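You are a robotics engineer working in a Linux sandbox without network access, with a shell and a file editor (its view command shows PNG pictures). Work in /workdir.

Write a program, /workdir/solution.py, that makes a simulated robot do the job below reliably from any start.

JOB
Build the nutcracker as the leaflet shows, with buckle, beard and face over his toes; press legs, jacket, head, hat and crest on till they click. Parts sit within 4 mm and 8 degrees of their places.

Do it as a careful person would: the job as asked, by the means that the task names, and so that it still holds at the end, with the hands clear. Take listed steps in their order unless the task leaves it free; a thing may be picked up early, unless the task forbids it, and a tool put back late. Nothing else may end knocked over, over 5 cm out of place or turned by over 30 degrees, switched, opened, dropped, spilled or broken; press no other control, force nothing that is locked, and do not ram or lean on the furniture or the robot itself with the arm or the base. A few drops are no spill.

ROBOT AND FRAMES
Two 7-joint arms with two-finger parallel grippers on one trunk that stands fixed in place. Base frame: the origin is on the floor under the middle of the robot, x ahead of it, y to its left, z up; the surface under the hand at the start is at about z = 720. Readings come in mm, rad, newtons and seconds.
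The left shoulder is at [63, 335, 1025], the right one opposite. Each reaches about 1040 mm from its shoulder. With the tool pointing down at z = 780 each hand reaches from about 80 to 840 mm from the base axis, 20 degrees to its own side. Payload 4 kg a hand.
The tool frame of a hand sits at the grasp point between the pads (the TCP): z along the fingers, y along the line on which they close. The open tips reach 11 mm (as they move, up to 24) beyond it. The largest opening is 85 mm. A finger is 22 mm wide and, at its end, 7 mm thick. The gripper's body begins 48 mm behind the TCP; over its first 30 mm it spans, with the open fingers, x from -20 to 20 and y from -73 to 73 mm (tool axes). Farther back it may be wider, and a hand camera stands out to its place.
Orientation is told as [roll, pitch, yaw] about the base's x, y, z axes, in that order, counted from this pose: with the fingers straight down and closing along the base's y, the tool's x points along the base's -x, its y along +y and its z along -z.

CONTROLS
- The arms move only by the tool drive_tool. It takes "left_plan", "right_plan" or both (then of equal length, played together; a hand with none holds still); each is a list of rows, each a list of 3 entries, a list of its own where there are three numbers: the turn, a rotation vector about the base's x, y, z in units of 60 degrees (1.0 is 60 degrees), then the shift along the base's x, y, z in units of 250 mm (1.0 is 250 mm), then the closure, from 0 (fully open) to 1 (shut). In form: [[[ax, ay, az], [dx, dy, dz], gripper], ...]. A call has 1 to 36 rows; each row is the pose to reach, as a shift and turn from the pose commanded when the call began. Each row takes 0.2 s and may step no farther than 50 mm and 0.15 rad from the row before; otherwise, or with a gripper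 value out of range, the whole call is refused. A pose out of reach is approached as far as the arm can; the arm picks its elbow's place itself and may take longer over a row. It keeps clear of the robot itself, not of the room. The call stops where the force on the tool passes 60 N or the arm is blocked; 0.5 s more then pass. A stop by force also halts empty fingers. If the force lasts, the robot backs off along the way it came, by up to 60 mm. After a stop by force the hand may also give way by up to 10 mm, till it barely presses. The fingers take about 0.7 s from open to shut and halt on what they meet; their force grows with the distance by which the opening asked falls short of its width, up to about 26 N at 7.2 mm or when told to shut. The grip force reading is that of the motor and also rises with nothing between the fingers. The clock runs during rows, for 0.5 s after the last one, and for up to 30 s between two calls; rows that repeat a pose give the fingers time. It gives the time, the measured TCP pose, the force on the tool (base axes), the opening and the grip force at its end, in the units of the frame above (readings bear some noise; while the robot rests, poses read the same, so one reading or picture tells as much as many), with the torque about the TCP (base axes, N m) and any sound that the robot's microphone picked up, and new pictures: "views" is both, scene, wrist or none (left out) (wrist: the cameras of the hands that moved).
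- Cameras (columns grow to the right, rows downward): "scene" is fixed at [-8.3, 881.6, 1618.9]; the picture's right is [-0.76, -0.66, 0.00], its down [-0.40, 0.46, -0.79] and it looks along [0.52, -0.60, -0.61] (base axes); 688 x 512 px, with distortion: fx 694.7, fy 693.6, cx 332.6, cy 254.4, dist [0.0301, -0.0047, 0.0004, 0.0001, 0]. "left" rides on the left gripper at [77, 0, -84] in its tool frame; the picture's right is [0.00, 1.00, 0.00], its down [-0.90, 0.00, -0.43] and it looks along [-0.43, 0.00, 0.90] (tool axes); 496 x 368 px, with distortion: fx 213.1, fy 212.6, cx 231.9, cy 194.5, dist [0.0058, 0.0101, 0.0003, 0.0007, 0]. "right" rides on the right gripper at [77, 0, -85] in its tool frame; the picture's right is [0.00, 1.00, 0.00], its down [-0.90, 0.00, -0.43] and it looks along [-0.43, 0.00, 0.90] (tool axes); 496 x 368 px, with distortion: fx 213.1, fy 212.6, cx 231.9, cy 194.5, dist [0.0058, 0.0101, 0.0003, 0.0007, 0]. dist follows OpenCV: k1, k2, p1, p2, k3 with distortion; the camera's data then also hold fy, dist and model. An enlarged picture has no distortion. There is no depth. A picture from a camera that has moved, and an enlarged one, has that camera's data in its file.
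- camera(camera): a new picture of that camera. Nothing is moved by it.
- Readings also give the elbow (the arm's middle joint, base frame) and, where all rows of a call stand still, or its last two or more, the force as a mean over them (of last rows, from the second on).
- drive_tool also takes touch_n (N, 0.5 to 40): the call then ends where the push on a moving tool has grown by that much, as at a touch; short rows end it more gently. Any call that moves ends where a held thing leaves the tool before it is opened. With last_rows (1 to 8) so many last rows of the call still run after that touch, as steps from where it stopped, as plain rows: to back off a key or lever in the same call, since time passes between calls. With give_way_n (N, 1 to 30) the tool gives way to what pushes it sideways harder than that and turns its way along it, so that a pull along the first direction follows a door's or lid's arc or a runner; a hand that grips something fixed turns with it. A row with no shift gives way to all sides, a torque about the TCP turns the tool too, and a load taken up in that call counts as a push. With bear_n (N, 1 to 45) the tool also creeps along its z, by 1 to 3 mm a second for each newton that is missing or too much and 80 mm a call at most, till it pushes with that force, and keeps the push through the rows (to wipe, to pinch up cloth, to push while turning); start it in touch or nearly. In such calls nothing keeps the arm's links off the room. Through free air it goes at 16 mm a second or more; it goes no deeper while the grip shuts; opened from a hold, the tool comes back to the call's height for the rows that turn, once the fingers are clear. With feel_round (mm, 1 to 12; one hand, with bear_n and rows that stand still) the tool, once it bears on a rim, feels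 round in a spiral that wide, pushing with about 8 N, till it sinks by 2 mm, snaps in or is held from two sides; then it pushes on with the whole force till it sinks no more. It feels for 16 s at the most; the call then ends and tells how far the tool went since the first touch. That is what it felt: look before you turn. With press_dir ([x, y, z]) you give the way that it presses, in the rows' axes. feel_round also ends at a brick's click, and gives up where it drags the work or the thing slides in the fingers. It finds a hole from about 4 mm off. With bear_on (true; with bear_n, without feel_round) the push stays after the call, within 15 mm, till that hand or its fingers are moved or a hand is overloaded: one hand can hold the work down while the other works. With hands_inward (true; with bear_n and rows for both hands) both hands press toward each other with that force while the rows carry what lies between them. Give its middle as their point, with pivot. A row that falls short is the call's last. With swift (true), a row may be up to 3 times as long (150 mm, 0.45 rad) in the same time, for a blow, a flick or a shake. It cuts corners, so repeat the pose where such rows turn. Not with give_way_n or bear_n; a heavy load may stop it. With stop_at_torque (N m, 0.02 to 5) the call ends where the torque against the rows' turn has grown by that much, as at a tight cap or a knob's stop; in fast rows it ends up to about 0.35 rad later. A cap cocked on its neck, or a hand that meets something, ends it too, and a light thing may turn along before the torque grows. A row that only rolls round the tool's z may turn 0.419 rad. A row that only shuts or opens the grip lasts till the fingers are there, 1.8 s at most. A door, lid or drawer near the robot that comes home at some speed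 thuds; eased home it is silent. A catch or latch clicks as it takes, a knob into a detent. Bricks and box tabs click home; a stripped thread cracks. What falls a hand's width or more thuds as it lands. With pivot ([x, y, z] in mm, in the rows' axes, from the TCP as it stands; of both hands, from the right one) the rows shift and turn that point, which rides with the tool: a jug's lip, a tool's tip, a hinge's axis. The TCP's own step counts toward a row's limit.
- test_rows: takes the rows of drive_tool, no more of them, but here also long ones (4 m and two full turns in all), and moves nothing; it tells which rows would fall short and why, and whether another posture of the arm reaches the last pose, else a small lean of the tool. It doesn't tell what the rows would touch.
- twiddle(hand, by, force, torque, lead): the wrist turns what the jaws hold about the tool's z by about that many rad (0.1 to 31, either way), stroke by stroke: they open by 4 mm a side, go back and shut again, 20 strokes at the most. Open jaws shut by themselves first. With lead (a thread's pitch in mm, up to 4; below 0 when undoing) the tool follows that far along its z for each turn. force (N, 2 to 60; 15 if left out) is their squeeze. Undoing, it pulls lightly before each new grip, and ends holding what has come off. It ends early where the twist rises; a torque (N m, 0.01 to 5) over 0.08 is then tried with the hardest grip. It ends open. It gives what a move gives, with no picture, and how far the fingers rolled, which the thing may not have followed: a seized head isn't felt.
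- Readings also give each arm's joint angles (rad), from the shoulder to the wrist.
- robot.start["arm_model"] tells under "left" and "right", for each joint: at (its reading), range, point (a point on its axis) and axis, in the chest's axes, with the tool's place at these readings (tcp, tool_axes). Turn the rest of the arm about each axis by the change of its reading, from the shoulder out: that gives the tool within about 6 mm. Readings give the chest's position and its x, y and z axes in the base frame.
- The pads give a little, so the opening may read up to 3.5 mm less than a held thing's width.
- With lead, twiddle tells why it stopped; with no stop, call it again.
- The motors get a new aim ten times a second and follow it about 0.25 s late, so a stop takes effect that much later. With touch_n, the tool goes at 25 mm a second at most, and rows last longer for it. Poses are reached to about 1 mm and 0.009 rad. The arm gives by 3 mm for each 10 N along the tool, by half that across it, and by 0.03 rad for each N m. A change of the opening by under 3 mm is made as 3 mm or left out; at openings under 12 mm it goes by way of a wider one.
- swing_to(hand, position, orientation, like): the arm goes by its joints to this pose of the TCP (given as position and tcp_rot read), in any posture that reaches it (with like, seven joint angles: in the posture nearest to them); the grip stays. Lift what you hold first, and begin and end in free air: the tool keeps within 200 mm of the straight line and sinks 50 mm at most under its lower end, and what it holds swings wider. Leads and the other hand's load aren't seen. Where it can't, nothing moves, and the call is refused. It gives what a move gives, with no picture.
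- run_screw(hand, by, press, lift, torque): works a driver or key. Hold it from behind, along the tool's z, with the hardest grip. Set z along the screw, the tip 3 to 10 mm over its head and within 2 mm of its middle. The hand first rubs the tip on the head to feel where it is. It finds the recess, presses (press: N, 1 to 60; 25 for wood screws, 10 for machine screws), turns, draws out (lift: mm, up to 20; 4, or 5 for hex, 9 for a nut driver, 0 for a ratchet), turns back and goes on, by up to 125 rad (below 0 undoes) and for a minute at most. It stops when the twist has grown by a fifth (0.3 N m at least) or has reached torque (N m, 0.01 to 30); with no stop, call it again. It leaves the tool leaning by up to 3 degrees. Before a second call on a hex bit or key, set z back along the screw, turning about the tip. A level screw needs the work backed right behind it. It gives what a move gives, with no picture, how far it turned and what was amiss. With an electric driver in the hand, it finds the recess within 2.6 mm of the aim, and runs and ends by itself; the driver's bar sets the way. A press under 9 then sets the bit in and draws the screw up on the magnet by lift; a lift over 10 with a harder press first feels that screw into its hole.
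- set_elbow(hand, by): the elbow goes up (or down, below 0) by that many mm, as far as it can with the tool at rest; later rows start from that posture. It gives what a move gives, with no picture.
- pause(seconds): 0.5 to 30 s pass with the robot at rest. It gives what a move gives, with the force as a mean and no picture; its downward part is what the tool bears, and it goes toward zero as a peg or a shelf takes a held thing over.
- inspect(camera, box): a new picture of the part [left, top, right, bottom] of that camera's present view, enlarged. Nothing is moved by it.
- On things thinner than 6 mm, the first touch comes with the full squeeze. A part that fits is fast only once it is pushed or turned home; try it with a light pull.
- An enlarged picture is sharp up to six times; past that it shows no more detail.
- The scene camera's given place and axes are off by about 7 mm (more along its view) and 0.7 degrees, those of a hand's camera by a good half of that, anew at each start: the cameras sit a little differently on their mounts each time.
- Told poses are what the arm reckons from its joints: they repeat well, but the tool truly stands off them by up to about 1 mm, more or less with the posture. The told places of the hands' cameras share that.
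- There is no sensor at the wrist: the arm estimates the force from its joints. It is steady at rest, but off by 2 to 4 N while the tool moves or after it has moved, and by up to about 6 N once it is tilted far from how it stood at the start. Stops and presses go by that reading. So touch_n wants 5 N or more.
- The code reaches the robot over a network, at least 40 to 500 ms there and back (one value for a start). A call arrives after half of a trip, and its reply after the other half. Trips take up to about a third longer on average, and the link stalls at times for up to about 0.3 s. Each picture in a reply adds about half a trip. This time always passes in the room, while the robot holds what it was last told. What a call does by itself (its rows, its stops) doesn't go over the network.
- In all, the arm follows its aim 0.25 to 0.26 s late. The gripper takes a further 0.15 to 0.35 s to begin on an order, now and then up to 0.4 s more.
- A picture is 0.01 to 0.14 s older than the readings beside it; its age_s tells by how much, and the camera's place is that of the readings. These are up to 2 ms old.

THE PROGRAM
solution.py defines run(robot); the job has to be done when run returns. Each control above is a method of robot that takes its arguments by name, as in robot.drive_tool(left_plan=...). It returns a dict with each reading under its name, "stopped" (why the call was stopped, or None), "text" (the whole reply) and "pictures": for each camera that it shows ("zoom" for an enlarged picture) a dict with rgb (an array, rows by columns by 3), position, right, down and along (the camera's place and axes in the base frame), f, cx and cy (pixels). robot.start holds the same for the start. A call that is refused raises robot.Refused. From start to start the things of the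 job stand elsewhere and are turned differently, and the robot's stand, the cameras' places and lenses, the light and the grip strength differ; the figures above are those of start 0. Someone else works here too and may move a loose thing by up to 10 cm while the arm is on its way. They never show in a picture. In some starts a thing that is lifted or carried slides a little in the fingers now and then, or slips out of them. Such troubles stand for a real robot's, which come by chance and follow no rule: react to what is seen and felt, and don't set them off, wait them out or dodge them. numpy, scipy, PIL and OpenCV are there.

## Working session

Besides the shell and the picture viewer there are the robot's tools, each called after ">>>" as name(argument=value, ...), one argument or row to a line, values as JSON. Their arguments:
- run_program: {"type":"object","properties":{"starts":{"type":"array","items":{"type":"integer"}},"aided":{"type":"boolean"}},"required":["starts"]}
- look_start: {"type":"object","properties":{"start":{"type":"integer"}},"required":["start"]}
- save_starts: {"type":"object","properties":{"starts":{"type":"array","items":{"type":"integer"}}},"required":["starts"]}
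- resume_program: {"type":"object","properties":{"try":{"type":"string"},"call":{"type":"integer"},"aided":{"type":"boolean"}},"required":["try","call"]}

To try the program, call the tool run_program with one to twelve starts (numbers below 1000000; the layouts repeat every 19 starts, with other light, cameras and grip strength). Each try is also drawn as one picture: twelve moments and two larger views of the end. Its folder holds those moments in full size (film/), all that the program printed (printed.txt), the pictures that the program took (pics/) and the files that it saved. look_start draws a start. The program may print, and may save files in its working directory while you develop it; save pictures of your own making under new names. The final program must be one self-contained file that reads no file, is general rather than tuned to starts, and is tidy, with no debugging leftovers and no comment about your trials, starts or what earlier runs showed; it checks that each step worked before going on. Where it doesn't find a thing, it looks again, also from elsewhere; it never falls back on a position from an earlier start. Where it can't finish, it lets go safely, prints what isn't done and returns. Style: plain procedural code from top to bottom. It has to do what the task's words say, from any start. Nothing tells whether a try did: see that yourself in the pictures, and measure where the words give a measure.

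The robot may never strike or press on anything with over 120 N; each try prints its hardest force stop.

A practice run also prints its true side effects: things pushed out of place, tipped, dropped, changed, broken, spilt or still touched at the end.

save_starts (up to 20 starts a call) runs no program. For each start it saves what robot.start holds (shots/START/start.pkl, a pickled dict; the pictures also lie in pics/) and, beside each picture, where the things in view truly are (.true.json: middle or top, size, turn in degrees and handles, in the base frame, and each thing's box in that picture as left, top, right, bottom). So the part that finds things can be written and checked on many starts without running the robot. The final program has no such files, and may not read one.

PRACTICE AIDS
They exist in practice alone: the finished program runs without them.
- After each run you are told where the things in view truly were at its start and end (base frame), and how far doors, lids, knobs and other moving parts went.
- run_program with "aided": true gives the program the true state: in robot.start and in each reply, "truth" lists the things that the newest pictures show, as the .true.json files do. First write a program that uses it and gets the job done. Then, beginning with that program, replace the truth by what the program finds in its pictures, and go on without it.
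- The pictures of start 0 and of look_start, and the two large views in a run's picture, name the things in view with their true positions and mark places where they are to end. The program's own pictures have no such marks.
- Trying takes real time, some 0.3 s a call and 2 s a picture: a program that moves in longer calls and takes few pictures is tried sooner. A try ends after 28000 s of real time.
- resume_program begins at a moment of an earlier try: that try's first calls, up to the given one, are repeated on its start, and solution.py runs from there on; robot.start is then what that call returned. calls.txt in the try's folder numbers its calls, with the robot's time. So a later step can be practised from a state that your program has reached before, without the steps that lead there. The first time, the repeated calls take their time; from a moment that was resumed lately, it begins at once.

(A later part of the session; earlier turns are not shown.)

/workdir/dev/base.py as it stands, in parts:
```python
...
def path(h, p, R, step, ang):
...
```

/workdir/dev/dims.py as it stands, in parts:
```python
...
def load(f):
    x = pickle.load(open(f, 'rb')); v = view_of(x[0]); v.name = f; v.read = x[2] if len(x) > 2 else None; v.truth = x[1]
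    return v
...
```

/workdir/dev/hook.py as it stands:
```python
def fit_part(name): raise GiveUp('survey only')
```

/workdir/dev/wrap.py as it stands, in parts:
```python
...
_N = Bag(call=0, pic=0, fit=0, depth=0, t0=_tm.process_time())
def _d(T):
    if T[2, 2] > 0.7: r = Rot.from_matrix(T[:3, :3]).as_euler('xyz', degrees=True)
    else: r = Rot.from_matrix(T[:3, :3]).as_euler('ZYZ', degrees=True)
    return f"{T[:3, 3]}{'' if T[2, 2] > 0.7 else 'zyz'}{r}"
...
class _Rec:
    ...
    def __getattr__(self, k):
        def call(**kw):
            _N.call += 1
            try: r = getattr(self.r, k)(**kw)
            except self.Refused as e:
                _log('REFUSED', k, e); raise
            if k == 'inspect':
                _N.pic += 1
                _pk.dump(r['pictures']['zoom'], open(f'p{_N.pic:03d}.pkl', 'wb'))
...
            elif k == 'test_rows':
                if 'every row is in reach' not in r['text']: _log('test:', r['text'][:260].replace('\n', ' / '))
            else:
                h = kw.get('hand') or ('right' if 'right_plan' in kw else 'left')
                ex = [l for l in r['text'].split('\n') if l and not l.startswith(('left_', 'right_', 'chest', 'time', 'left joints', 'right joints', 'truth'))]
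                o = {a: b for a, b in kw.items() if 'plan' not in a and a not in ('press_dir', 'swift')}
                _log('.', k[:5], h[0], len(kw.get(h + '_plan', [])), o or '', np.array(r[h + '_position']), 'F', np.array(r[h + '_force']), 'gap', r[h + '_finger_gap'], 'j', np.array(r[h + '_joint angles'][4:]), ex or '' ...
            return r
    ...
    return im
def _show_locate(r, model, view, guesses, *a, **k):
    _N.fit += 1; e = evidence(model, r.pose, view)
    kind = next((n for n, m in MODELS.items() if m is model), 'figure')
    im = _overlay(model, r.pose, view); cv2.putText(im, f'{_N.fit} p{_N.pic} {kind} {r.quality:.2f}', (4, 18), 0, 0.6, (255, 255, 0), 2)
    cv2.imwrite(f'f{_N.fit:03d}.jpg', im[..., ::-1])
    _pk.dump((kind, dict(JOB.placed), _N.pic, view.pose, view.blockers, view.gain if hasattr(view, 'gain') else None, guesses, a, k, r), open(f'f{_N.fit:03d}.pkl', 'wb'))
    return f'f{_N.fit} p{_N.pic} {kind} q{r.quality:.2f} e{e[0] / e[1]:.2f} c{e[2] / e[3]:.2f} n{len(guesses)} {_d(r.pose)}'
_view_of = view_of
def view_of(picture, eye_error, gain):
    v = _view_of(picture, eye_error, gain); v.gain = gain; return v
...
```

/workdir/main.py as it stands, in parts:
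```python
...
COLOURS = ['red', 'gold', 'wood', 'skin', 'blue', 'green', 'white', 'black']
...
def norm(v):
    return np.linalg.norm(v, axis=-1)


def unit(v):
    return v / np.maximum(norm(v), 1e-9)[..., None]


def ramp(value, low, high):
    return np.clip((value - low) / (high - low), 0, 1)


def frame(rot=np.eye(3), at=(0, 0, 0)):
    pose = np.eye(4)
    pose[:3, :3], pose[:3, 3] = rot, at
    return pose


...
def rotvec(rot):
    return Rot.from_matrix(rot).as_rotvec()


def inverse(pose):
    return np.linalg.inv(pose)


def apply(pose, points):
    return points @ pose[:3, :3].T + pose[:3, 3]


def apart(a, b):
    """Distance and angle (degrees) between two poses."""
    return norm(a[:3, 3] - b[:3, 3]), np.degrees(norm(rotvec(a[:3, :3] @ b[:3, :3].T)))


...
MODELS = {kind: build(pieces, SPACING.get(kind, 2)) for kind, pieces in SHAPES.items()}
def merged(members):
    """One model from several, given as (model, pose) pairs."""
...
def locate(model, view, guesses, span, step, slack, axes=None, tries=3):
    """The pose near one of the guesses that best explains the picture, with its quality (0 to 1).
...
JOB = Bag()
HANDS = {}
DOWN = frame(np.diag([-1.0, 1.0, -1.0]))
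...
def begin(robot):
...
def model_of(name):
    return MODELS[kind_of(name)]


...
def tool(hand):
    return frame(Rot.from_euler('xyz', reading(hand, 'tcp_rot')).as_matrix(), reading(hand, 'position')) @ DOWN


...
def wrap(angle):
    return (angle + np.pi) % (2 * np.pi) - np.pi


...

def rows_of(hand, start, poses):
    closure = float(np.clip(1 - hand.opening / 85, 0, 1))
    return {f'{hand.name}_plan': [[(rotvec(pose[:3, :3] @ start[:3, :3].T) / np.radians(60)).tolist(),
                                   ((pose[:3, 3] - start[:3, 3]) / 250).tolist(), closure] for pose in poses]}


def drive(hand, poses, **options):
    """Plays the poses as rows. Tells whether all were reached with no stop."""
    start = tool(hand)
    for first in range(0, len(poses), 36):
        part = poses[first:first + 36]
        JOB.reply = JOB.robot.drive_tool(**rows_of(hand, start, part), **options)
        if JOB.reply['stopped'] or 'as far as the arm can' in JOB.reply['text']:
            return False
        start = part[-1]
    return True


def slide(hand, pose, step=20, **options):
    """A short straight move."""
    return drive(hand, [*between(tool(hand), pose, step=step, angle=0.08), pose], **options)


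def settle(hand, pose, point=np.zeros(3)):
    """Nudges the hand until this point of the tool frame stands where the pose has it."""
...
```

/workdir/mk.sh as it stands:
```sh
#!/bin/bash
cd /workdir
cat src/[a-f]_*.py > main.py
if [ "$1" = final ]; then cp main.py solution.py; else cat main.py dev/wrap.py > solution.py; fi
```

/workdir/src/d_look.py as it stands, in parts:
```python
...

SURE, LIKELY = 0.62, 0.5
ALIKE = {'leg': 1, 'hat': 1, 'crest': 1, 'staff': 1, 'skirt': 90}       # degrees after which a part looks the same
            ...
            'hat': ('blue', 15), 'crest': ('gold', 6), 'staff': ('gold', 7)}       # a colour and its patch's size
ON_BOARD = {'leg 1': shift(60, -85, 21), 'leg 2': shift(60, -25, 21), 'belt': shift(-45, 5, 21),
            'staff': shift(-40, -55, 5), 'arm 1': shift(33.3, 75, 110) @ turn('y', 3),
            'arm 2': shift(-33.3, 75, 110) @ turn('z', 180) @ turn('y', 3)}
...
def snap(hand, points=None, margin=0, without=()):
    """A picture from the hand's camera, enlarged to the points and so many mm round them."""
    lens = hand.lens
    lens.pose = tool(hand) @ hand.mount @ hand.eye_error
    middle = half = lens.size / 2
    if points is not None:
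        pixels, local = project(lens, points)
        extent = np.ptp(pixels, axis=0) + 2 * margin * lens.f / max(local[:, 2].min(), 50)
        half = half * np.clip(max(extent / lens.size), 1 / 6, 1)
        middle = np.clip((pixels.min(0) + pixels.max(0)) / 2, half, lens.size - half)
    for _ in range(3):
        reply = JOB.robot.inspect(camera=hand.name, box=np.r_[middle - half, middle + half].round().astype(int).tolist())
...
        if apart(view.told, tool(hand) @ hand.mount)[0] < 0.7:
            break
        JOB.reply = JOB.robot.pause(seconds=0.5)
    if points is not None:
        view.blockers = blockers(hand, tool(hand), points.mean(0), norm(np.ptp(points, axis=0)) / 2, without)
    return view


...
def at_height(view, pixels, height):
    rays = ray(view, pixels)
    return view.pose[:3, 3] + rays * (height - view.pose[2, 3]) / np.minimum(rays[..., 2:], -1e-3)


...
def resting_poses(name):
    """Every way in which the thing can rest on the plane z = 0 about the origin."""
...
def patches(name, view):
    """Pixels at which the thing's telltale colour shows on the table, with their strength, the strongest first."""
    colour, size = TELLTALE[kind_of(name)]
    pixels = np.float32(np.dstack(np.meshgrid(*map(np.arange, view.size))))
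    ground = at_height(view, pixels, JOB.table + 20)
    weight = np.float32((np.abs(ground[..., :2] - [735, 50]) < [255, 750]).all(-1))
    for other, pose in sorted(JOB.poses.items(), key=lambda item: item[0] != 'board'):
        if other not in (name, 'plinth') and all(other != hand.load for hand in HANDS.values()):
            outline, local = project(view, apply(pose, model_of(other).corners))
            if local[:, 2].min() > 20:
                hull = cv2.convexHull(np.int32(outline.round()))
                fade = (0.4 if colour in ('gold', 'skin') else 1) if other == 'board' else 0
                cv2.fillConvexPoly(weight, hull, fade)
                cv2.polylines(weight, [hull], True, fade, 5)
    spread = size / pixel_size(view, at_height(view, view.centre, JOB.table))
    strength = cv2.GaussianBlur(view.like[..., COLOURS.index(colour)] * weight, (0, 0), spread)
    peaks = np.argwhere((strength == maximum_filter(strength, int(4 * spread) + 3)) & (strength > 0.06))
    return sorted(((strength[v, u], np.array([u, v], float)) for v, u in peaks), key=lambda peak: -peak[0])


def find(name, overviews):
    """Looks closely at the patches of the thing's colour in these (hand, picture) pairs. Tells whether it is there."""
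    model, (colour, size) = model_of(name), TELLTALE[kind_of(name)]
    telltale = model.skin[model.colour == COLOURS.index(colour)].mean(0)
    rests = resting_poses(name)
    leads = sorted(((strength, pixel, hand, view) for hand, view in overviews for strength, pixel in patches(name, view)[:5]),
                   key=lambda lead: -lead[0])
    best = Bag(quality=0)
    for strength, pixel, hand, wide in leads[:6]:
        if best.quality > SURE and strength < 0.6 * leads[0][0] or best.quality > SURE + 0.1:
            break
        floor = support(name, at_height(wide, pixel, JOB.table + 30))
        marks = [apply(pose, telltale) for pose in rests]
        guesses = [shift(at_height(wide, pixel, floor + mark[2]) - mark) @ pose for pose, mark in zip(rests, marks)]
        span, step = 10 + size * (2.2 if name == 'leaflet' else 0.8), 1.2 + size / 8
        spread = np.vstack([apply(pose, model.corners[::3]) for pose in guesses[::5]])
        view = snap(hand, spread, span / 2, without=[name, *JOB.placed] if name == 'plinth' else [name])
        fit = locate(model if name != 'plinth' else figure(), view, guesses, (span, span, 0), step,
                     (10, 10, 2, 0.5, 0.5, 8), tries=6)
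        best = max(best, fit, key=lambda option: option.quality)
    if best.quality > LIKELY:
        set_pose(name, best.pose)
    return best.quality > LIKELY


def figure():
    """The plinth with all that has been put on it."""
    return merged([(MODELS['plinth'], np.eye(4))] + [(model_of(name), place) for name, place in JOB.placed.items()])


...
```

```bash
cd /workdir && ls runs/011_start0 | head -150 | tr '\n' ' '; head -c 1500 runs/011_start0/calls.txt; python3 - <<'E'
import pickle,numpy as np
for i in (1,2,3,4,5,6,7):
    p=pickle.load(open(f'runs/011_start0/p{i:03d}.pkl','rb')); print({k:(np.round(v,3) if k!='rgb' else v.shape) for k,v in p.items() if not isinstance(v,str)})
print(pickle.load(open('runs/011_start0/t001.pkl','rb')))
E
```

```text
calls.txt f001.jpg f001.pkl f002.jpg f002.pkl f003.jpg f003.pkl f004.jpg f004.pkl f005.jpg f005.pkl f006.jpg f006.pkl f007.jpg f007.pkl f008.jpg f008.pkl f009.jpg f009.pkl f010.jpg f010.pkl f011.jpg f011.pkl f012.jpg f012.pkl f013.jpg f013.pkl f014.jpg f014.pkl f015.jpg f015.pkl f016.jpg f016.pkl f017.jpg f017.pkl f018.jpg f018.pkl f019.jpg f019.pkl f020.jpg f020.pkl f021.jpg f021.pkl f022.jpg f022.pkl f023.jpg f023.pkl f024.jpg f024.pkl f025.jpg f025.pkl f026.jpg f026.pkl f027.jpg f027.pkl film film.png log.txt p001.pkl p002.pkl p003.pkl p004.pkl p005.pkl p006.pkl p007.pkl p008.pkl p009.pkl p010.pkl p011.pkl p012.pkl p013.pkl p014.pkl p015.pkl p016.pkl p017.pkl p018.pkl p019.pkl p020.pkl p021.pkl p022.pkl p023.pkl p024.pkl p025.pkl p026.pkl p027.pkl p028.pkl p029.pkl p030.pkl p031.pkl p032.pkl p033.pkl p034.pkl p035.pkl p036.pkl p037.pkl p038.pkl p039.pkl p040.pkl p041.pkl p042.pkl p043.pkl p044.pkl p045.pkl p046.pkl p047.pkl p048.pkl p049.pkl p050.pkl p051.pkl p052.pkl p053.pkl p054.pkl p055.pkl p056.pkl p057.pkl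 p058.pkl p059.pkl p060.pkl p061.pkl p062.pkl p063.pkl p064.pkl p065.pkl p066.pkl p067.pkl p068.pkl p069.pkl p070.pkl p071.pkl p072.pkl p073.pkl p074.pkl p075.pkl p076.pkl p077.pkl p078.pkl p079.pkl p080.pkl p081.pkl pics printed.txt solution.py t001.pkl t002.pkl t003.pkl t004.pkl t005.pkl t006.pkl t007.pkl t008.pkl 1 0.3 s test_rows
2 3.9 s drive_tool
3 4.1 s inspect
4 4.7 s test_rows
5 8.4 s drive_tool
6 8.5 s inspect
7 9.8 s pause
8 10.0 s inspect
9 11.2 s pause
10 11.4 s inspect
11 12.6 s pause
12 12.8 s inspect
13 14.1 s pause
14 14.3 s inspect
15 15.5 s pause
16 15.7 s inspect
17 16.9 s pause
18 17.7 s inspect
19 19.0 s pause
20 19.1 s inspect
21 20.4 s pause
22 20.6 s inspect
23 21.8 s pause
24 22.6 s inspect
25 23.9 s pause
26 24.1 s inspect
27 25.3 s pause
28 25.5 s inspect
29 26.8 s pause
30 27.2 s inspect
31 28.5 s pause
32 28.7 s inspect
33 29.9 s pause
34 30.1 s inspect
35 31.4 s pause
36 32.2 s test_rows
37 34.7 s drive_tool
38 35.2 s test_rows
39 37.7 s drive_tool
40 37.9 s inspect
41 39.2 s pause
42 39.4 s inspect
43 40.6 s pause
44 40.8 s inspect
45 42.0 s pause
46 42.6 s test_rows
47 42.8 s test_rows
48 43.0 s test_rows
49 43.2 s test_rows
50 43.6 s test_rows
51 43.8 s test_rows
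52 44.0 s test_rows
53 44.1 s test_rows
54 44.6 s test_rows
55 46.7 s drive_tool
56 46.9 s inspect
57 48.1 s pause
58 48.3 s inspect
59 49.6 s pause
60 49.8 s inspect
61 51.0 s pause
62 51.6 s test_rows
63 54.8 s drive_tool
64 54.9 s inspect
65 55.6 s test_rows
66 57.7 s drive_tool
67 57.9 s inspect
68 59.1 s pause
69 59.3 s inspect
70 60.6 s pause
71 60.7 s inspect
72 62.0 s pause
73 62.6 s test_rows
74 66.1 s drive_tool
75 66.3 s inspect
76 67.0 s test_rows
77 70.2 s drive_tool
78 70.7 s test_rows
79 73.6 s drive_tool
80 73.7 s inspect
81 75.0 s pause
82 75.2 s inspect
83 76.4 s pause
84 76.6 {'position': array([ 558.9,  329.7, 1157.5]), 'right': array([ 0.001, -1.   , -0.   ]), 'down': array([-0.986, -0.001, -0.169]), 'along': array([ 0.169,  0.001, -0.986]), 'f': np.float64(215.3), 'cx': np.float64(233.7), 'cy': np.float64(194.6), 'age_s': np.float64(0.019), 'rgb': (369, 496, 3)}
{'position': array([ 559.7, -330.1, 1159. ]), 'right': array([ 0.   , -1.   , -0.002]), 'down': array([-0.987, -0.   , -0.164]), 'along': array([ 0.164,  0.002, -0.987]), 'f': np.float64(215.3), 'cx': np.float64(233.7), 'cy': np.float64(194.6), 'age_s': np.float64(0.055), 'rgb': (369, 496, 3)}
{'position': array([ 559.7, -330. , 1159. ]), 'right': array([ 0.001, -1.   , -0.001]), 'down': array([-0.987, -0.001, -0.164]), 'along': array([ 0.164,  0.001, -0.987]), 'f': np.float64(215.3), 'cx': np.float64(233.7), 'cy': np.float64(194.6), 'age_s': np.float64(0.052), 'rgb': (369, 496, 3)}
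{'position': array([ 559.7, -330. , 1159. ]), 'right': array([ 0.001, -1.   , -0.001]), 'down': array([-0.987, -0.001, -0.164]), 'along': array([ 0.164,  0.001, -0.987]), 'f': np.float64(215.3), 'cx': np.float64(233.7), 'cy': np.float64(194.6), 'age_s': np.float64(0.053), 'rgb': (369, 496, 3)}
{'position': array([ 559.7,  330.4, 1157.7]), 'right': array([ 0.002, -1.   ,  0.   ]), 'down': array([-0.986, -0.002, -0.17 ]), 'along': array([ 0.17 , -0.   , -0.986]), 'f': np.float64(215.3), 'cx': np.float64(233.7), 'cy': np.float64(194.6), 'age_s': np.float64(0.041), 'rgb': (369, 496, 3)}
{'position': array([ 559.7,  330.4, 1157.8]), 'right': array([ 0.002, -1.   ,  0.   ]), 'down': array([-0.986, -0.002, -0.17 ]), 'along': array([ 0.17 , -0.   , -0.986]), 'f': np.float64(215.3), 'cx': np.float64(233.7), 'cy': np.float64(194.6), 'age_s': np.float64(0.048), 'rgb': (369, 496, 3)}
{'position': array([ 559.7,  330.4, 1157.8]), 'right': array([ 0.002, -1.   ,  0.   ]), 'down': array([-0.986, -0.002, -0.17 ]), 'along': array([ 0.17 , -0.   , -0.986]), 'f': np.float64(215.3), 'cx': np.float64(233.7), 'cy': np.float64(194.6), 'age_s': np.float64(0.039), 'rgb': (369, 496, 3)}
[{'name': 'nutcracker plinth', 'centre': [642.0, 133.0, 738.0], 'size': [130.0, 94.0, 37.0], 'yaw': 151.0, 'tilt': 0, 'foot_top_z': [720.0, 757.0]}, {'name': 'coat skirt', 'centre': [625.0, -17.0, 746.0], 'size': [57.0, 57.0, 51.0], 'yaw': 1.0, 'tilt': 0, 'foot_top_z': [720.0, 771.0]}, {'name': 'buckled belt', 'centre': [693.0, 403.0, 746.0], 'size': [52.0, 55.0, 11.0], 'yaw': -97.0, 'tilt': 0, 'foot_top_z': [741.0, 752.0]}, {'name': 'sleeved arm', 'centre': [754.0, 318.0, 795.0], 'size': [38.0, 22.0, 83.0], 'yaw': -97.0, 'tilt': 3, 'foot_top_z': [753.0, 838.0]}, {'name': 'sleeved arm', 'centre': [762.0, 381.0, 795.0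], 'size': [38.0, 22.0, 83.0], 'yaw': 83.0, 'tilt': 3, 'foot_top_z': [753.0, 838.0]}, {'name': 'parade staff', 'centre': [634.0, 405.0, 810.0], 'size': [18.0, 18.0, 171.0], 'yaw': -97.0, 'tilt': 0, 'foot_top_z': [725.0, 896.0]}, {'name': 'booted leg', 'centre': [592.0, 309.0, 780.0], 'size': [26.0, 26.0, 79.0], 'yaw': -97.0, 'tilt': 0, 'foot_top_z': [741.0, 820.0]}, {'name': 'booted leg', 'centre': [652.0, 302.0, 780.0], 'size': [26.0, 26.0, 79.0], 'yaw': -97.0, 'tilt': 0, 'foot_top_z': [741.0, 820.0]}, {'name': 'braided jacket', 'centre': [641.0, -351.0, 747.0], 'size': [56.0, 75.0, 77.0], 'yaw': 136.0, 'tilt': 86, 'foot_top_z': [714.0, 780.0]}, {'name': 'painted head', 'centre': [761.0, -334.0, 746.0], 'size': [48.0, 55.0, 53.0], 'yaw': -55.0, 'tilt': 0, 'foot_top_z': [720.0, 773.0]}, {'name': 'tall hat', 'centre': [676.0, -111.0, 744.0], 'size': [56.0, 56.0, 49.0], 'yaw': 117.0, 'tilt': 0, 'foot_top_z': [720.0, 769.0]}, {'name': 'hat crest', 'centre': [584.0, -220.0, 729.0], 'size': [19.0, 19.0, 28.0], 'yaw': -123.0, 'tilt': 88, 'foot_top_z': [719.0, 739.0]}, {'name': 'nutcracker parts board', 'centre': [684.0, 359.0, 775.0], 'size': [170.0, 230.0, 110.0], 'yaw': -97.0, 'tilt': 0, 'foot_top_z': [720.0, 830.0]}, {'name': 'nutcracker leaflet', 'centre': [860.0, -41.0, 853.0], 'size': [420.0, 193.0, 265.0], 'yaw': -91.0, 'tilt': 0, 'foot_top_z': [720.0, 985.0]}]
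```

```bash
cd /workdir && python3 - <<'E'
import pickle,numpy as np,sys
sys.path.insert(0,'.')
from main import *
np.set_printoptions(precision=2,suppress=True)
for s in range(4):
    st=pickle.load(open(f'shots/{s}/start.pkl','rb'))
    begin(Bag(start=st))
    for h in HANDS.values(): print(s,h.name,h.mount[:3,3],np.degrees(rotvec(h.mount[:3,:3])), st['pictures'][h.name]['position'], st[h.name+'_position'])
E
ls runs/008_start2 | head -30; sed -n 1,60p dev/base.py
```

```text
0 left [ 76.33   0.05 -84.05] [-19.89 -20.    88.31] [ 457.1  396.  1065. ] [533.6, 395.8, 981.1]
0 right [ 76.33  -0.23 -85.25] [-19.83 -20.04  88.34] [ 456.1 -106.7 1087.1] [532.6, -106.3, 1002.0]
1 left [ 77.3    0.05 -83.4 ] [-19.93 -19.95  88.31] [ 477.9  408.8 1068.6] [555.2, 408.6, 985.2]
1 right [ 77.3   0.4 -85.1] [-19.94 -19.95  88.36] [ 379.1  -54.8 1058.8] [456.4, -55.2, 973.7]
2 left [ 76.27  -0.1  -83.85] [-20.04 -20.06  88.32] [ 410.   241.7 1112.1] [486.1, 241.8, 1028.1]
2 right [ 76.6  -0.3 -85.2] [-20.04 -20.03  88.37] [ 429.7 -198.  1111.7] [506.3, -197.7, 1026.5]
3 left [ 76.9   0.4 -83.8] [-20.01 -19.95  88.33] [ 408.4  245.6 1140.1] [485.3, 245.2, 1056.3]
3 right [ 76.7   0.3 -85.3] [-20.02 -19.91  88.34] [ 367.3 -119.9 1141. ] [444.0, -120.2, 1055.7]
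arm_own.pkl
arm_own.png
arm_pre.pkl
arm_pre.png
arm_side0.pkl
arm_side0.png
arm_side1.pkl
arm_side1.png
arm_side2.pkl
arm_side2.png
arm_side3.pkl
arm_side3.png
belt.pkl
belt.png
calls.txt
crest.pkl
crest.png
film
film.png
jacket.pkl
jacket.png
pics
printed.txt
skirt.pkl
skirt.png
solution.py
import numpy as np, cv2, pickle
from scipy.spatial.transform import Rotation as Rot
R0 = np.diag([-1.0, 1.0, -1.0])
S = {}
SHOULDER = {'left': np.array([61, 333, 1025.]), 'right': np.array([61, -333, 1025.])}
def unit(v): return v / np.linalg.norm(v)
def rpy_to_R(rpy): return Rot.from_euler('xyz', rpy).as_matrix() @ R0
def R_to_rpy(R): return Rot.from_matrix(R @ R0.T).as_euler('xyz')
def rz(a): return Rot.from_euler('z', a, degrees=True).as_matrix()
def ry(a): return Rot.from_euler('y', a, degrees=True).as_matrix()
def rx(a): return Rot.from_euler('x', a, degrees=True).as_matrix()
def wrap(a): return (a + np.pi) % (2 * np.pi) - np.pi
def init(robot):
    S['robot'] = robot; S['last'] = robot.start
    S['grip'] = {h: 0.0 if robot.start[h + '_finger_gap'] > 84 else 1.0 for h in SHOULDER}
def pose(h):
    r = S['last']; return np.array(r[h + '_position'], float), rpy_to_R(r[h + '_tcp_rot'])
def posture(h, p, R):
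    w = p - 309.5 * R[:, 2]; d = w - SHOULDER[h]; L = np.linalg.norm(d); d = d / L
    a = min((420.8 ** 2 - 314.4 ** 2 + L * L) / (2 * L), 420)
    e = SHOULDER[h] + a * d + np.sqrt(420.8 ** 2 - a * a) * unit(np.array([0, 0, 1.]) - d[2] * d)
    f = unit(w - e); ax = np.cross(f, R[:, 2])
    return L, np.arccos(f @ R[:, 2]), wrap(np.arctan2(-np.cross(ax, R[:, 1]) @ R[:, 2], ax @ R[:, 1]) + np.pi)
def path(h, p, R, step, ang):
    p0, Ra = pose(h); p = np.array(p, float)
    c = np.cross(Ra[:, 2], R[:, 2]); s = np.linalg.norm(c)
    sw = c / s * np.arctan2(s, Ra[:, 2] @ R[:, 2]) if s > 1e-9 else c
    tw = Rot.from_matrix((Rot.from_rotvec(sw).as_matrix() @ Ra).T @ R).as_rotvec()[2]
    u = S['last'][h + '_joint angles'][6] * (1 if h == 'right' else -1)
    best = None
    for t in (tw, tw - 2 * np.pi, tw + 2 * np.pi):
        n = int(max(1, np.ceil(np.linalg.norm(p - p0) / step), np.ceil(np.hypot(np.linalg.norm(sw), t) / ang)))
        P = [(p0 + (p - p0) * k / n, Rot.from_rotvec(sw * k / n).as_matrix() @ Ra @ Rot.from_rotvec([0, 0, t * k / n]).as_matrix()) for k in range(n + 1)]
        us = np.unwrap([u] + [posture(h, *q)[2] for q in P])
        cost = max(abs(us[-1]) - 3.3, 0) * 100 + abs(t)
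        if best is None or cost < best[0]: best = cost, P
    return best[1]
def move(h, p, R=None, grip=None, step=40, ang=0.13, hold=0, **kw):
    if R is None: R = pose(h)[1]
    if grip is not None: S['grip'][h] = grip
    P = path(h, p, R, step, ang)
    P += [P[-1]] * hold
    while len(P) > 1:
        pa, Ra = P[0]; part = P[1:23]; P = P[len(part):]
        rows = [[list(Rot.from_matrix(Rk @ Ra.T).as_rotvec() / np.radians(60)), list((pk - pa) / 250), S['grip'][h]] for pk, Rk in part]
        r = S['robot'].drive_tool(**{h + '_plan': rows}, **kw); S['last'] = r
        if r['stopped']: print('stopped:', r['stopped']); break
    return r
def shift(h, d, **kw): return move(h, pose(h)[0] + d, **kw)
def fingers(h, gap):
    S['grip'][h] = float(np.clip(1 - gap / 85, 0, 1))
    r = S['robot'].drive_tool(**{h + '_plan': [[[0, 0, 0], [0, 0, 0], S['grip'][h]]]}); S['last'] = r
    return r
def extra(r):
    return [l for l in r['text'].split('\n') if not l.startswith(('left_', 'right_', 'chest', 'time', 'left joints', 'right joints'))]
def show(h, tag):
    r = S['last']
    print(tag, r['time'], r[h + '_position'], r[h + '_tcp_rot'], 'F', r[h + '_force'], 'gap', r[h + '_finger_gap'], r[h + '_grip_force'], extra(r))
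def project(c, P):
    d = np.asarray(P, float) - c['position']
```

```bash
cd /workdir && python3 - <<'E'
import pickle,numpy as np,sys,glob
sys.path.insert(0,'.')
from main import *
np.set_printoptions(precision=2,suppress=True,linewidth=200)
for f in sorted(glob.glob('runs/00[35689]*/*.pkl')):
    d=pickle.load(open(f,'rb'))
    if f.endswith('belt.pkl') and '008' in f: print(type(d), d.keys() if hasattr(d,'keys') else len(d))
sed=open('dev/base.py').read()
print(sed[sed.index('def project'):])
E
```

```text
<class 'tuple'> 3
def project(c, P):
    d = np.asarray(P, float) - c['position']
    z = d @ c['along']
    return np.stack([c['cx'] + c['f'] * (d @ c['right']) / z, c['cy'] + c.get('fy', c['f']) * (d @ c['down']) / z], -1)
def cam_pose(target, dist, az, el, flip=False):
    """tool pose whose camera looks at target from azimuth az (direction of view) and elevation el"""
    R = rz(az) @ ry(-(90 - el - 25.5)) @ R0
    along = unit(R @ np.array([-0.43, 0, 0.90]))
    if flip: R = Rot.from_rotvec(along * np.pi).as_matrix() @ R
    return np.array(target) - along * dist - R @ np.array([77, 0, -84.5]), R
def zoom(h, P, k=6, name=None):
    p, R = pose(h); c0 = S['robot'].start['pictures'].get(h) or dict(f=213, cx=240, cy=190)
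    c = dict(position=p + R @ np.array([77, 0, -84.5]), right=R @ np.array([0, 1., 0]), down=R @ np.array([-0.902, 0, -0.431]), along=R @ np.array([-0.431, 0, 0.902]),
             f=c0['f'], cx=c0['cx'], cy=c0['cy'])
    u, v = project(c, P); w, hh = 496 / k / 2, 368 / k / 2
    u = np.clip(u, w, 496 - w); v = np.clip(v, hh, 368 - hh)
    r = S['robot'].inspect(camera=h, box=[int(u - w), int(v - hh), int(u + w), int(v + hh)])
    z = r['pictures']['zoom']
    if name:
        cv2.imwrite(name + '.png', z['rgb'][..., ::-1]); pickle.dump((z, r.get('truth'), {k: v for k, v in S['last'].items() if k not in ('pictures', 'truth')}), open(name + '.pkl', 'wb'))
    return z
def find(name):
    return [t for t in S['robot'].start['truth'] if t['name'] == name]
def go(h, p, R=None, **kw): return move(h, p, R, swift=True, step=90, ang=0.3, hold=1, **kw)
def settle(h, p, R):
    for _ in range(3):
        if np.linalg.norm(pose(h)[0] - p) < 0.55: break
        move(h, p, R)
def probe(h, dz, n, tag, **kw):
    for i in range(n):
        r = shift(h, [0, 0, -dz], step=1.0, hold=1, **kw); show(h, tag)
        if r['stopped'] or r[h + '_force'][2] > 36: break
def tilt(az, t): return Rot.from_rotvec(rz(az) @ [0, -np.radians(t), 0]).as_matrix()
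def carry(h, pick, Rp, place, Rq, gap, lift=120, top=None, above=16):
    pick = np.array(pick, float); place = np.array(place, float)
    top = top or max(pick[2], place[2]) + lift
    go(h, [pick[0], pick[1], max(pick[2] + 80, pose(h)[0][2] - 100)], Rp); fingers(h, gap)
    move(h, pick + [0, 0, 30], Rp); move(h, pick, Rp, step=15); settle(h, pick, Rp); fingers(h, 0); show(h, 'grip')
    move(h, [pick[0], pick[1], top], Rp, step=30)
    if place[2] == 0: return
    go(h, [place[0], place[1], top], Rq); move(h, place + [0, 0, above], Rq); settle(h, place + [0, 0, above], Rq); show(h, 'hover')
def bear(h, n, rows=8, **kw):
    r = S['robot'].drive_tool(**{h + '_plan': [[[0, 0, 0], [0, 0, 0], S['grip'][h]]] * rows}, bear_n=n, press_dir=[0, 0, -1], **kw); S['last'] = r
    show(h, f'bear{n}')
```

```bash
cd /workdir && python3 - <<'E'
import pickle,numpy as np,sys,glob
sys.path.insert(0,'.')
from main import *
np.set_printoptions(precision=2,suppress=True,linewidth=200)
for f in sorted(glob.glob('runs/00[3689]*/*.pkl')):
    try: z,t,r=pickle.load(open(f,'rb'))
    except Exception as e: continue
    if 'left_position' not in r: continue
    told=frame(Rot.from_matrix(np.c_[z['right'],z['down'],z['along']]).as_matrix(),z['position'])
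    for h in ('left','right'):
        T=frame(Rot.from_euler('xyz',r[h+'_tcp_rot']).as_matrix(),r[h+'_position'])@DOWN
        m=inverse(T)@told
        if norm(m[:3,3]-[77,0,-84])<8: print(f[5:],h,m[:3,3],np.degrees(rotvec(m[:3,:3])), T[:3,3], T[:3,2])
E
```

```text
006_start0/cal0.pkl left [ 76.09   0.09 -84.28] [-19.93 -20.08  88.3 ] [662.3 125.3 820.9] [-0.28  0.11 -0.95]
006_start0/cal1.pkl left [ 76.26  -0.01 -83.83] [-19.97 -19.96  88.3 ] [562.8 161.2 873.6] [ 0.31 -0.12 -0.94]
006_start0/cal2.pkl left [ 76.48  -0.11 -83.86] [-20.19 -20.03  88.3 ] [632.3 150.  829. ] [ 0.08 -0.15 -0.99]
006_start0/cal3.pkl left [ 76.68   0.59 -84.23] [-20.05 -19.99  88.36] [645.7 142.7 868.3] [ 0.03  0.09 -1.  ]
006_start0/cal4.pkl left [ 77.23   0.63 -84.33] [-19.99 -19.99  88.53] [645.6 134.1 830.5] [ 0.01  0.   -1.  ]
006_start0/cal5.pkl left [ 77.45   0.02 -83.96] [-20.01 -19.91  88.4 ] [674.  115.2 874.2] [-0.07  0.04 -1.  ]
006_start0/cal6.pkl left [ 76.69  -0.56 -83.87] [-19.97 -19.96  88.35] [642.2 121.4 830.3] [-0.    0.08 -1.  ]
006_start0/cal7.pkl left [ 76.61  -0.2  -83.83] [-19.86 -19.99  88.31] [623.4 116.8 837.2] [ 0.13  0.1  -0.99]
006_start0/step00.pkl left [ 76.19  -0.02 -83.97] [-19.99 -20.1   88.27] [633.9 136.2 839.9] [-0.01  0.   -1.  ]
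006_start0/step01.pkl left [ 76.15  -0.12 -83.97] [-19.99 -20.09  88.27] [633.9 136.3 839.9] [-0.01  0.   -1.  ]
006_start0/step02.pkl left [ 76.41   0.   -83.76] [-20.   -20.1   88.28] [634.6 136.8 839.8] [-0.01  0.   -1.  ]
006_start0/step03.pkl left [ 76.44   0.1  -83.66] [-20.   -20.1   88.29] [634.8 136.8 838.9] [-0.01  0.   -1.  ]
006_start0/step04.pkl left [ 76.32   0.04 -83.87] [-20.   -20.09  88.29] [634.7 136.9 838.7] [-0.01  0.   -1.  ]
006_start0/step05.pkl left [ 76.31   0.04 -83.77] [-20.   -20.09  88.29] [634.7 136.9 838.8] [-0.01  0.   -1.  ]
006_start0/step06.pkl left [ 76.44   0.1  -83.96] [-19.99 -20.09  88.28] [636.1 136.6 838.7] [-0.01  0.   -1.  ]
006_start0/step07.pkl left [ 76.45   0.1  -84.06] [-20.01 -20.1   88.28] [636.1 136.6 838.8] [-0.01  0.   -1.  ]
006_start0/step08.pkl left [ 76.5   -0.03 -83.76] [-20.01 -20.07  88.27] [636.1 136.7 837.9] [-0.01  0.   -1.  ]
006_start0/step09.pkl left [ 76.47  -0.13 -83.76] [-20.02 -20.08  88.27] [636.2 136.8 838. ] [-0.01  0.   -1.  ]
006_start0/step10.pkl left [ 76.47  -0.13 -83.76] [-20.02 -20.08  88.28] [636.2 136.8 838. ] [-0.01  0.   -1.  ]
006_start0/step11.pkl left [ 76.38   0.22 -83.67] [-20.01 -20.08  88.28] [635.2 136.  839.2] [-0.01  0.   -1.  ]
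006_start0/step12.pkl left [ 76.38   0.22 -83.77] [-20.   -20.07  88.28] [635.2 136.  839. ] [-0.01  0.   -1.  ]
006_start0/step13.pkl left [ 76.47  -0.13 -83.76] [-20.01 -20.11  88.29] [634.6 135.6 840.1] [-0.01  0.   -1.  ]
006_start0/step14.pkl left [ 76.5   -0.03 -83.86] [-20.   -20.1   88.29] [634.6 135.6 839.9] [-0.01  0.   -1.  ]
006_start0/step15.pkl left [ 76.12  -0.21 -84.07] [-20.01 -20.09  88.28] [633.6 134.9 839.9] [-0.01  0.   -1.  ]
008_start2/arm_own.pkl left [ 75.91   0.25 -83.7 ] [-20.02 -19.85  88.42] [776.7 264.5 860.4] [ 0. -0. -1.]
008_start2/arm_pre.pkl left [ 76.38   0.35 -83.55] [-20.08 -19.98  88.35] [776.5 265.1 870. ] [ 0.  0. -1.]
008_start2/arm_side0.pkl right [ 76.8   -0.25 -85.6 ] [-20.03 -19.93  88.25] [ 519.6  -26.8 1040.7] [ 0.    0.86 -0.51]
008_start2/arm_side1.pkl right [ 76.66  -0.04 -85.57] [-19.95 -20.    88.32] [ 519.5  -27.  1040.7] [ 0.    0.86 -0.51]
008_start2/arm_side2.pkl right [ 76.8   -0.04 -85.6 ] [-19.94 -20.    88.3 ] [ 519.6  -26.9 1040.9] [ 0.    0.86 -0.51]
008_start2/arm_side3.pkl right [ 76.66  -0.04 -85.57] [-19.95 -20.    88.3 ] [ 519.6  -26.9 1040.9] [ 0.    0.86 -0.51]
008_start2/belt.pkl left [ 76.76  -0.4  -83.75] [-19.98 -20.11  88.38] [650.  -32.1 838.7] [ 0.01 -0.   -1.  ]
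008_start2/crest.pkl right [ 75.97  -0.32 -85.42] [-20.01 -20.1   88.36] [ 592.9 -455.3  843.5] [-0.01  0.   -1.  ]
008_start2/jacket.pkl right [ 76.32  -0.23 -85.12] [-20.05 -19.99  88.33] [ 776.8 -375.7  861.2] [-0.    0.01 -1.  ]
008_start2/skirt.pkl right [ 76.12   0.42 -85.62] [-19.88 -19.95  88.38] [650.2 -30.2 838.2] [ 0.01  0.   -1.  ]
009_start15/at0.pkl left [ 76.81   0.02 -83.66] [-20.02 -19.91  88.32] [847.7 346.7 849.7] [ 0.28 -0.08 -0.96]
009_start15/at1.pkl left [ 77.63   0.11 -83.63] [-19.95 -19.91  88.36] [826.7 266.9 844.8] [ 0.24 -0.06 -0.97]
009_start15/back0.pkl left [ 77.42   0.21 -83.57] [-20.   -19.91  88.3 ] [847.7 347.  852.2] [ 0.28 -0.08 -0.96]
009_start15/back1.pkl left [ 77.47  -0.09 -83.79] [-20.02 -19.95  88.35] [826.4 267.  845.9] [ 0.24 -0.06 -0.97]
009_start15/fing_x20.pkl right [ 76.62   0.3  -85.16] [-19.97 -19.92  88.42] [470.3 -50.3 963. ] [-0.    0.9  -0.43]
009_start15/fing_y20.pkl right [ 76.62   0.4  -85.16] [-19.97 -19.93  88.43] [470.4 -50.5 962.7] [-0.    0.9  -0.43]
009_start15/fing_y52.pkl right [ 76.62   0.4  -85.16] [-19.97 -19.92  88.43] [470.4 -50.5 962.7] [-0.    0.9  -0.43]
009_start15/fing_y85.pkl right [ 76.52   0.35 -85.2 ] [-19.96 -19.93  88.38] [470.4 -50.5 962.6] [-0.    0.9  -0.43]
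009_start15/grip0.pkl left [ 77.51  -0.16 -83.92] [-20.01 -19.86  88.38] [848.1 347.1 851.2] [ 0.28 -0.08 -0.96]
009_start15/grip1.pkl left [ 77.45   0.04 -83.86] [-19.97 -19.97  88.36] [826.4 266.9 845. ] [ 0.23 -0.06 -0.97]
009_start15/hand_x.pkl right [ 76.66   0.31 -85.03] [-20.04 -19.87  88.32] [470.6 -50.6 962.6] [ 0.    0.9  -0.43]
009_start15/hand_y85.pkl right [ 76.62   0.35 -85.16] [-19.97 -19.93  88.39] [470.4 -50.5 962.6] [-0.    0.9  -0.43]
009_start15/lift0.pkl left [ 77.48  -0.22 -83.46] [-19.97 -19.97  88.31] [848.2 347.3 869.9] [ 0.28 -0.08 -0.96]
009_start15/lift1.pkl left [ 77.31   0.05 -83.82] [-19.95 -19.9   88.38] [826.3 267.  865.2] [ 0.24 -0.06 -0.97]
009_start15/pre0.pkl left [ 77.3    0.26 -83.59] [-19.96 -19.93  88.33] [833.3 350.4 897.4] [ 0.28 -0.08 -0.96]
009_start15/pre1.pkl left [ 77.45  -0.08 -83.91] [-19.99 -19.97  88.31] [816.  270.1 892.1] [ 0.23 -0.07 -0.97]
```

```bash
cd /workdir && cat > dev/pk.py <<'E'
import sys,pickle,cv2,numpy as np
# pk.py out run cols scale items...   (pN = raw picture, fN = overlay)
out,run,cols,scale=sys.argv[1],sys.argv[2],int(sys.argv[3]),float(sys.argv[4])
import glob
run=glob.glob(f'/workdir/runs/{int(run):03d}_*')[0]
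ims=[]
items=[]
for a in sys.argv[5:]:
    if '-' in a: lo,hi=a[1:].split('-'); items+=[a[0]+str(i) for i in range(int(lo),int(hi)+1)]
    else: items.append(a)
for a in items:
    if a[0]=='p':
        im=pickle.load(open(f'{run}/p{int(a[1:]):03d}.pkl','rb'))['rgb'][...,::-1].copy(); cv2.putText(im,a,(4,18),0,0.6,(0,255,255),2)
    else: im=cv2.imread(f'{run}/f{int(a[1:]):03d}.jpg')
    if im is None: continue
    ims.append(cv2.resize(im,(int(496*scale),int(368*scale)),interpolation=cv2.INTER_AREA if scale<1 else cv2.INTER_CUBIC))
while len(ims)%cols: ims.append(ims[0]*0)
cv2.imwrite(out,np.vstack([np.hstack(ims[i:i+cols]) for i in range(0,len(ims),cols)]))
E
python3 dev/pk.py /tmp/a.png 11 3 1 p39 p42 f3 f17 f21 f25
```

```text
(no output)
```

View /tmp/a.png

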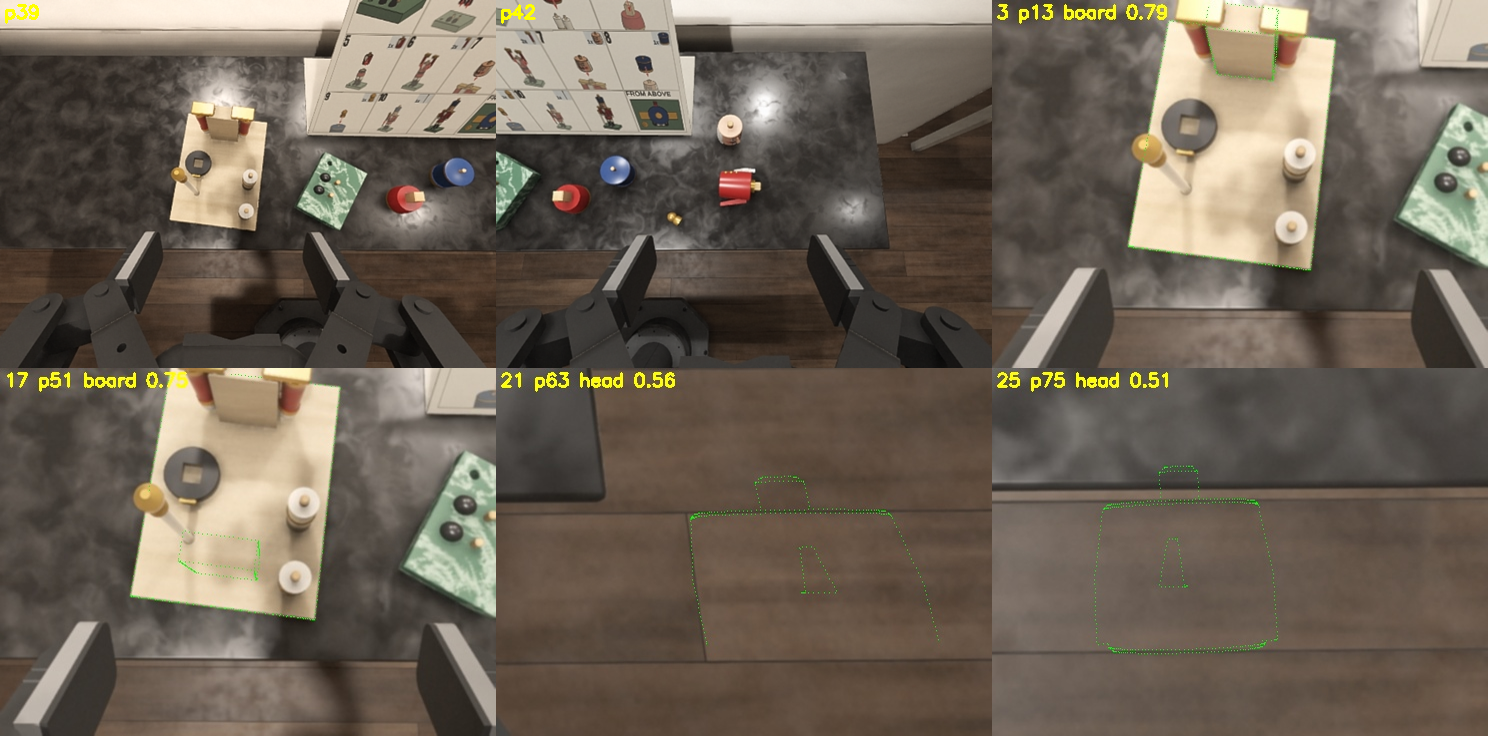

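```bash
cd /workdir && python3 - <<'E'
def sub(p,old,new,n=1):
    s=open(p).read(); assert s.count(old)>=1,(p,old); open(p,'w').write(s.replace(old,new))
s=open('src/d_look.py').read()
old=s[s.index("    for _ in range(3):\n        reply = JOB.robot.inspect"):s.index("    if points is not None:\n        view.blockers")]
sub('src/d_look.py',old,'''    reply = JOB.robot.inspect(camera=hand.name, box=np.r_[middle - half, middle + half].round().astype(int).tolist())
    view = view_of(reply['pictures']['zoom'], hand.eye_error, hand.gain)
''')
s=open('src/c_arm.py').read()
old=s[s.index("def rows_of"):s.index("def slide")]
sub('src/c_arm.py',old,'''def rows_of(hand, start, poses):
    """The poses as rows; a turn goes on counting past half a circle."""
    rows, before = [], np.zeros(3)
    for pose in poses:
        short = rotvec(pose[:3, :3] @ start[:3, :3].T)
        before = min(short, short - 2 * np.pi * unit(short), key=lambda vector: norm(vector - before))
        rows.append([(before / np.radians(60)).tolist(), ((pose[:3, 3] - start[:3, 3]) / 250).tolist(),
                     float(np.clip(1 - hand.opening / 85, 0, 1))])
    return {f'{hand.name}_plan': rows}


def drive(hand, poses, **options):
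    """Plays the poses as rows. Tells whether all were reached with no stop."""
    start, poses = tool(hand), list(poses)
    while poses:
        count = next((i for i, pose in enumerate(poses) if i == 36 or apart(start, pose)[1] > 150), len(poses))
        JOB.reply = JOB.robot.drive_tool(**rows_of(hand, start, poses[:count]), **options)
        if JOB.reply['stopped'] or 'as far as the arm can' in JOB.reply['text']:
            return False
        start, poses = poses[count - 1], poses[count:]
    return True


''')
sub('src/d_look.py','''    strength = cv2.GaussianBlur(view.like[..., COLOURS.index(colour)] * weight, (0, 0), spread)
''','''    like = view.like[..., COLOURS.index(colour)] * ramp(view.rgb.max(2), 0, 200 if colour in PALE else 60)
    strength = cv2.GaussianBlur(like * weight, (0, 0), spread) - cv2.GaussianBlur(like * (weight > 0), (0, 0), 3 * spread)
''')
sub('src/d_look.py',"(strength > 0.06)","(strength > 0.03)")
sub('src/d_look.py',"ON_BOARD = {","PALE = ('white', 'wood', 'skin', 'gold')\nON_BOARD = {")
sub('src/d_look.py',"SURE, LIKELY = 0.62, 0.5","SURE, LIKELY = 0.75, 0.62")
sub('src/d_look.py','''        view = snap(hand, spread, span / 2, without=[name, *JOB.placed] if name == 'plinth' else [name])
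        fit = locate(model if name != 'plinth' else figure(), view, guesses, (span, span, 0), step,
                     (10, 10, 2, 0.5, 0.5, 8), tries=6)
''','''        view = snap(hand, spread, span, without=[name, *riders])
        fit = locate(whole, view, guesses, (span, span, 0), step, (10, 10, 2, 0.5, 0.5, 8), tries=6)
''')
sub('src/d_look.py','''    rests = resting_poses(name)
    leads''','''    riders = {'plinth': JOB.placed, 'board': ON_BOARD}.get(name, {})
    rests, whole = resting_poses(name), with_riders(name, riders)
    leads''')
sub('src/d_look.py','''def figure():
    """The plinth with all that has been put on it."""
    return merged([(MODELS['plinth'], np.eye(4))] + [(model_of(name), place) for name, place in JOB.placed.items()])
''','''def with_riders(name, riders):
    """One model of a thing and all that sits on it."""
    return merged([(model_of(name), np.eye(4))] + [(model_of(rider), place) for rider, place in riders.items()])
''')
sub('src/f_steps.py',"figure()\n","with_riders('plinth', JOB.placed)\n")
sub('dev/wrap.py',"""    kind = next((n for n, m in MODELS.items() if m is model), 'figure')
""","""    kind = getattr(model, 'tag', None) or next((n for n, m in MODELS.items() if m is model), 'figure')
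""")
sub('dev/wrap.py',"_view_of = view_of\n","""_with_riders = with_riders
def with_riders(name, riders):
    m = _with_riders(name, riders); m.tag = name + '+'; return m
_view_of = view_of
""")
E
./mk.sh; python3 - <<'E'
import pickle,numpy as np,sys
sys.path.insert(0,'/workdir')
from main import *
st=pickle.load(open('/workdir/shots/0/start.pkl','rb')); begin(Bag(start=st))
np.set_printoptions(precision=2,suppress=True)
for n in (39,42):
    v=view_of(pickle.load(open(f'/workdir/runs/011_start0/p{n:03d}.pkl','rb')),np.eye(4),np.array([1.04,1,.95]))
    for name in 'leaflet board plinth head hat jacket crest'.split():
        print(n,name,[(round(float(s),2),at_height(v,p,740)[:2].round().tolist()) for s,p in patches(name,v)[:4]])
E
```

```text
39 leaflet [(0.36, [851.0, 92.0]), (0.27, [860.0, 362.0]), (0.23, [615.0, 384.0]), (0.13, [619.0, 134.0])]
39 board [(0.51, [641.0, 365.0]), (0.16, [884.0, -231.0]), (0.13, [830.0, 13.0]), (0.09, [955.0, 671.0])]
39 plinth [(0.57, [633.0, 137.0]), (0.11, [798.0, -214.0])]
39 head [(0.37, [623.0, -23.0]), (0.26, [913.0, -84.0]), (0.24, [500.0, 417.0]), (0.23, [774.0, 369.0])]
39 hat [(0.57, [672.0, -114.0]), (0.15, [785.0, -212.0])]
39 jacket [(0.51, [619.0, 5.0]), (0.08, [767.0, 309.0]), (0.08, [791.0, -107.0]), (0.07, [778.0, 394.0])]
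39 crest [(0.54, [671.0, 441.0]), (0.38, [800.0, 409.0]), (0.33, [787.0, -177.0]), (0.33, [621.0, -22.0])]
42 leaflet [(0.36, [861.0, 46.0]), (0.35, [815.0, -400.0]), (0.17, [587.0, -566.0]), (0.16, [896.0, -660.0])]
42 board [(0.13, [534.0, -658.0]), (0.1, [791.0, -667.0]), (0.08, [500.0, -351.0]), (0.08, [766.0, -332.0])]
42 plinth [(0.64, [651.0, 133.0]), (0.19, [804.0, -192.0])]
42 head [(0.28, [753.0, -334.0]), (0.27, [627.0, -3.0]), (0.22, [921.0, -12.0]), (0.19, [499.0, -678.0])]
42 hat [(0.6, [677.0, -99.0]), (0.29, [798.0, -181.0]), (0.11, [925.0, -142.0])]
42 jacket [(0.62, [639.0, -341.0]), (0.53, [621.0, -27.0]), (0.08, [800.0, -74.0]), (0.07, [921.0, 119.0])]
42 crest [(0.53, [583.0, -221.0]), (0.41, [645.0, -379.0]), (0.34, [796.0, -152.0]), (0.34, [795.0, -213.0])]
```

```bash
cd /workdir && cat dev/truth.py; python3 - <<'E'
def sub(p,old,new,n=1):
    s=open(p).read(); assert s.count(old)>=1,(p,old); open(p,'w').write(s.replace(old,new))
sub('dev/wrap.py',"if r.get('truth') is not None: _pk.dump(r['truth'], open(f't{_N.pic:03d}.pkl', 'wb'))","_N.truth = r.get('truth')\n                if _N.truth is not None: _pk.dump(r['truth'], open(f't{_N.pic:03d}.pkl', 'wb'))")
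sub('dev/wrap.py',"def _show_locate(","""_WORD = dict(leaflet='leaflet', board='board', plinth='plinth', leg='leg', skirt='skirt', belt='belt', jacket='jacket', arm='arm', head='head', hat='tall hat', crest='crest', staff='staff')
def _err(kind, pose):
    kind = kind.rstrip('+')
    if not getattr(_N, 'truth', None) or kind not in _WORD: return ''
    c = apply(pose, MODELS[kind].middle)
    ts = [t for t in _N.truth if t['name'].endswith(_WORD[kind])]
    if not ts: return 'ERR unseen'
    t = min(ts, key=lambda t: norm(c - t['centre']))
    yaw = (np.degrees(np.arctan2(pose[1, 0], pose[0, 0])) - t['yaw'] + 180) % 360 - 180
    step = ALIKE.get(kind, 360); yaw = (yaw + step / 2) % step - step / 2
    return f"ERR {c - t['centre']} yaw {yaw:.0f} tilt {np.degrees(np.arccos(pose[2, 2].clip(-1, 1))):.0f}/{t['tilt']}"
def _show_locate(""")
sub('dev/wrap.py',"n{len(guesses)} {_d(r.pose)}'","n{len(guesses)} {_d(r.pose)} {_err(kind, r.pose)}'")
E
./mk.sh
```

```text
import json
KIND={'plinth':'plinth','skirt':'skirt','belt':'belt','sleeved':'arm','staff':'staff','leg':'leg','jacket':'jacket','head':'head','tall hat':'hat','crest':'crest','board':'board','leaflet':'leaflet'}
def kind_of(name): return next(v for k,v in KIND.items() if k in name)
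def true_things(s):
    T={}
    for c in ('scene','left','right'):
        for t in json.load(open(f'/workdir/shots/{s}/pics/000_{c}.true.json'))['things']: T[t['name'],tuple(t['centre'])]=t
    return list(T.values())
```

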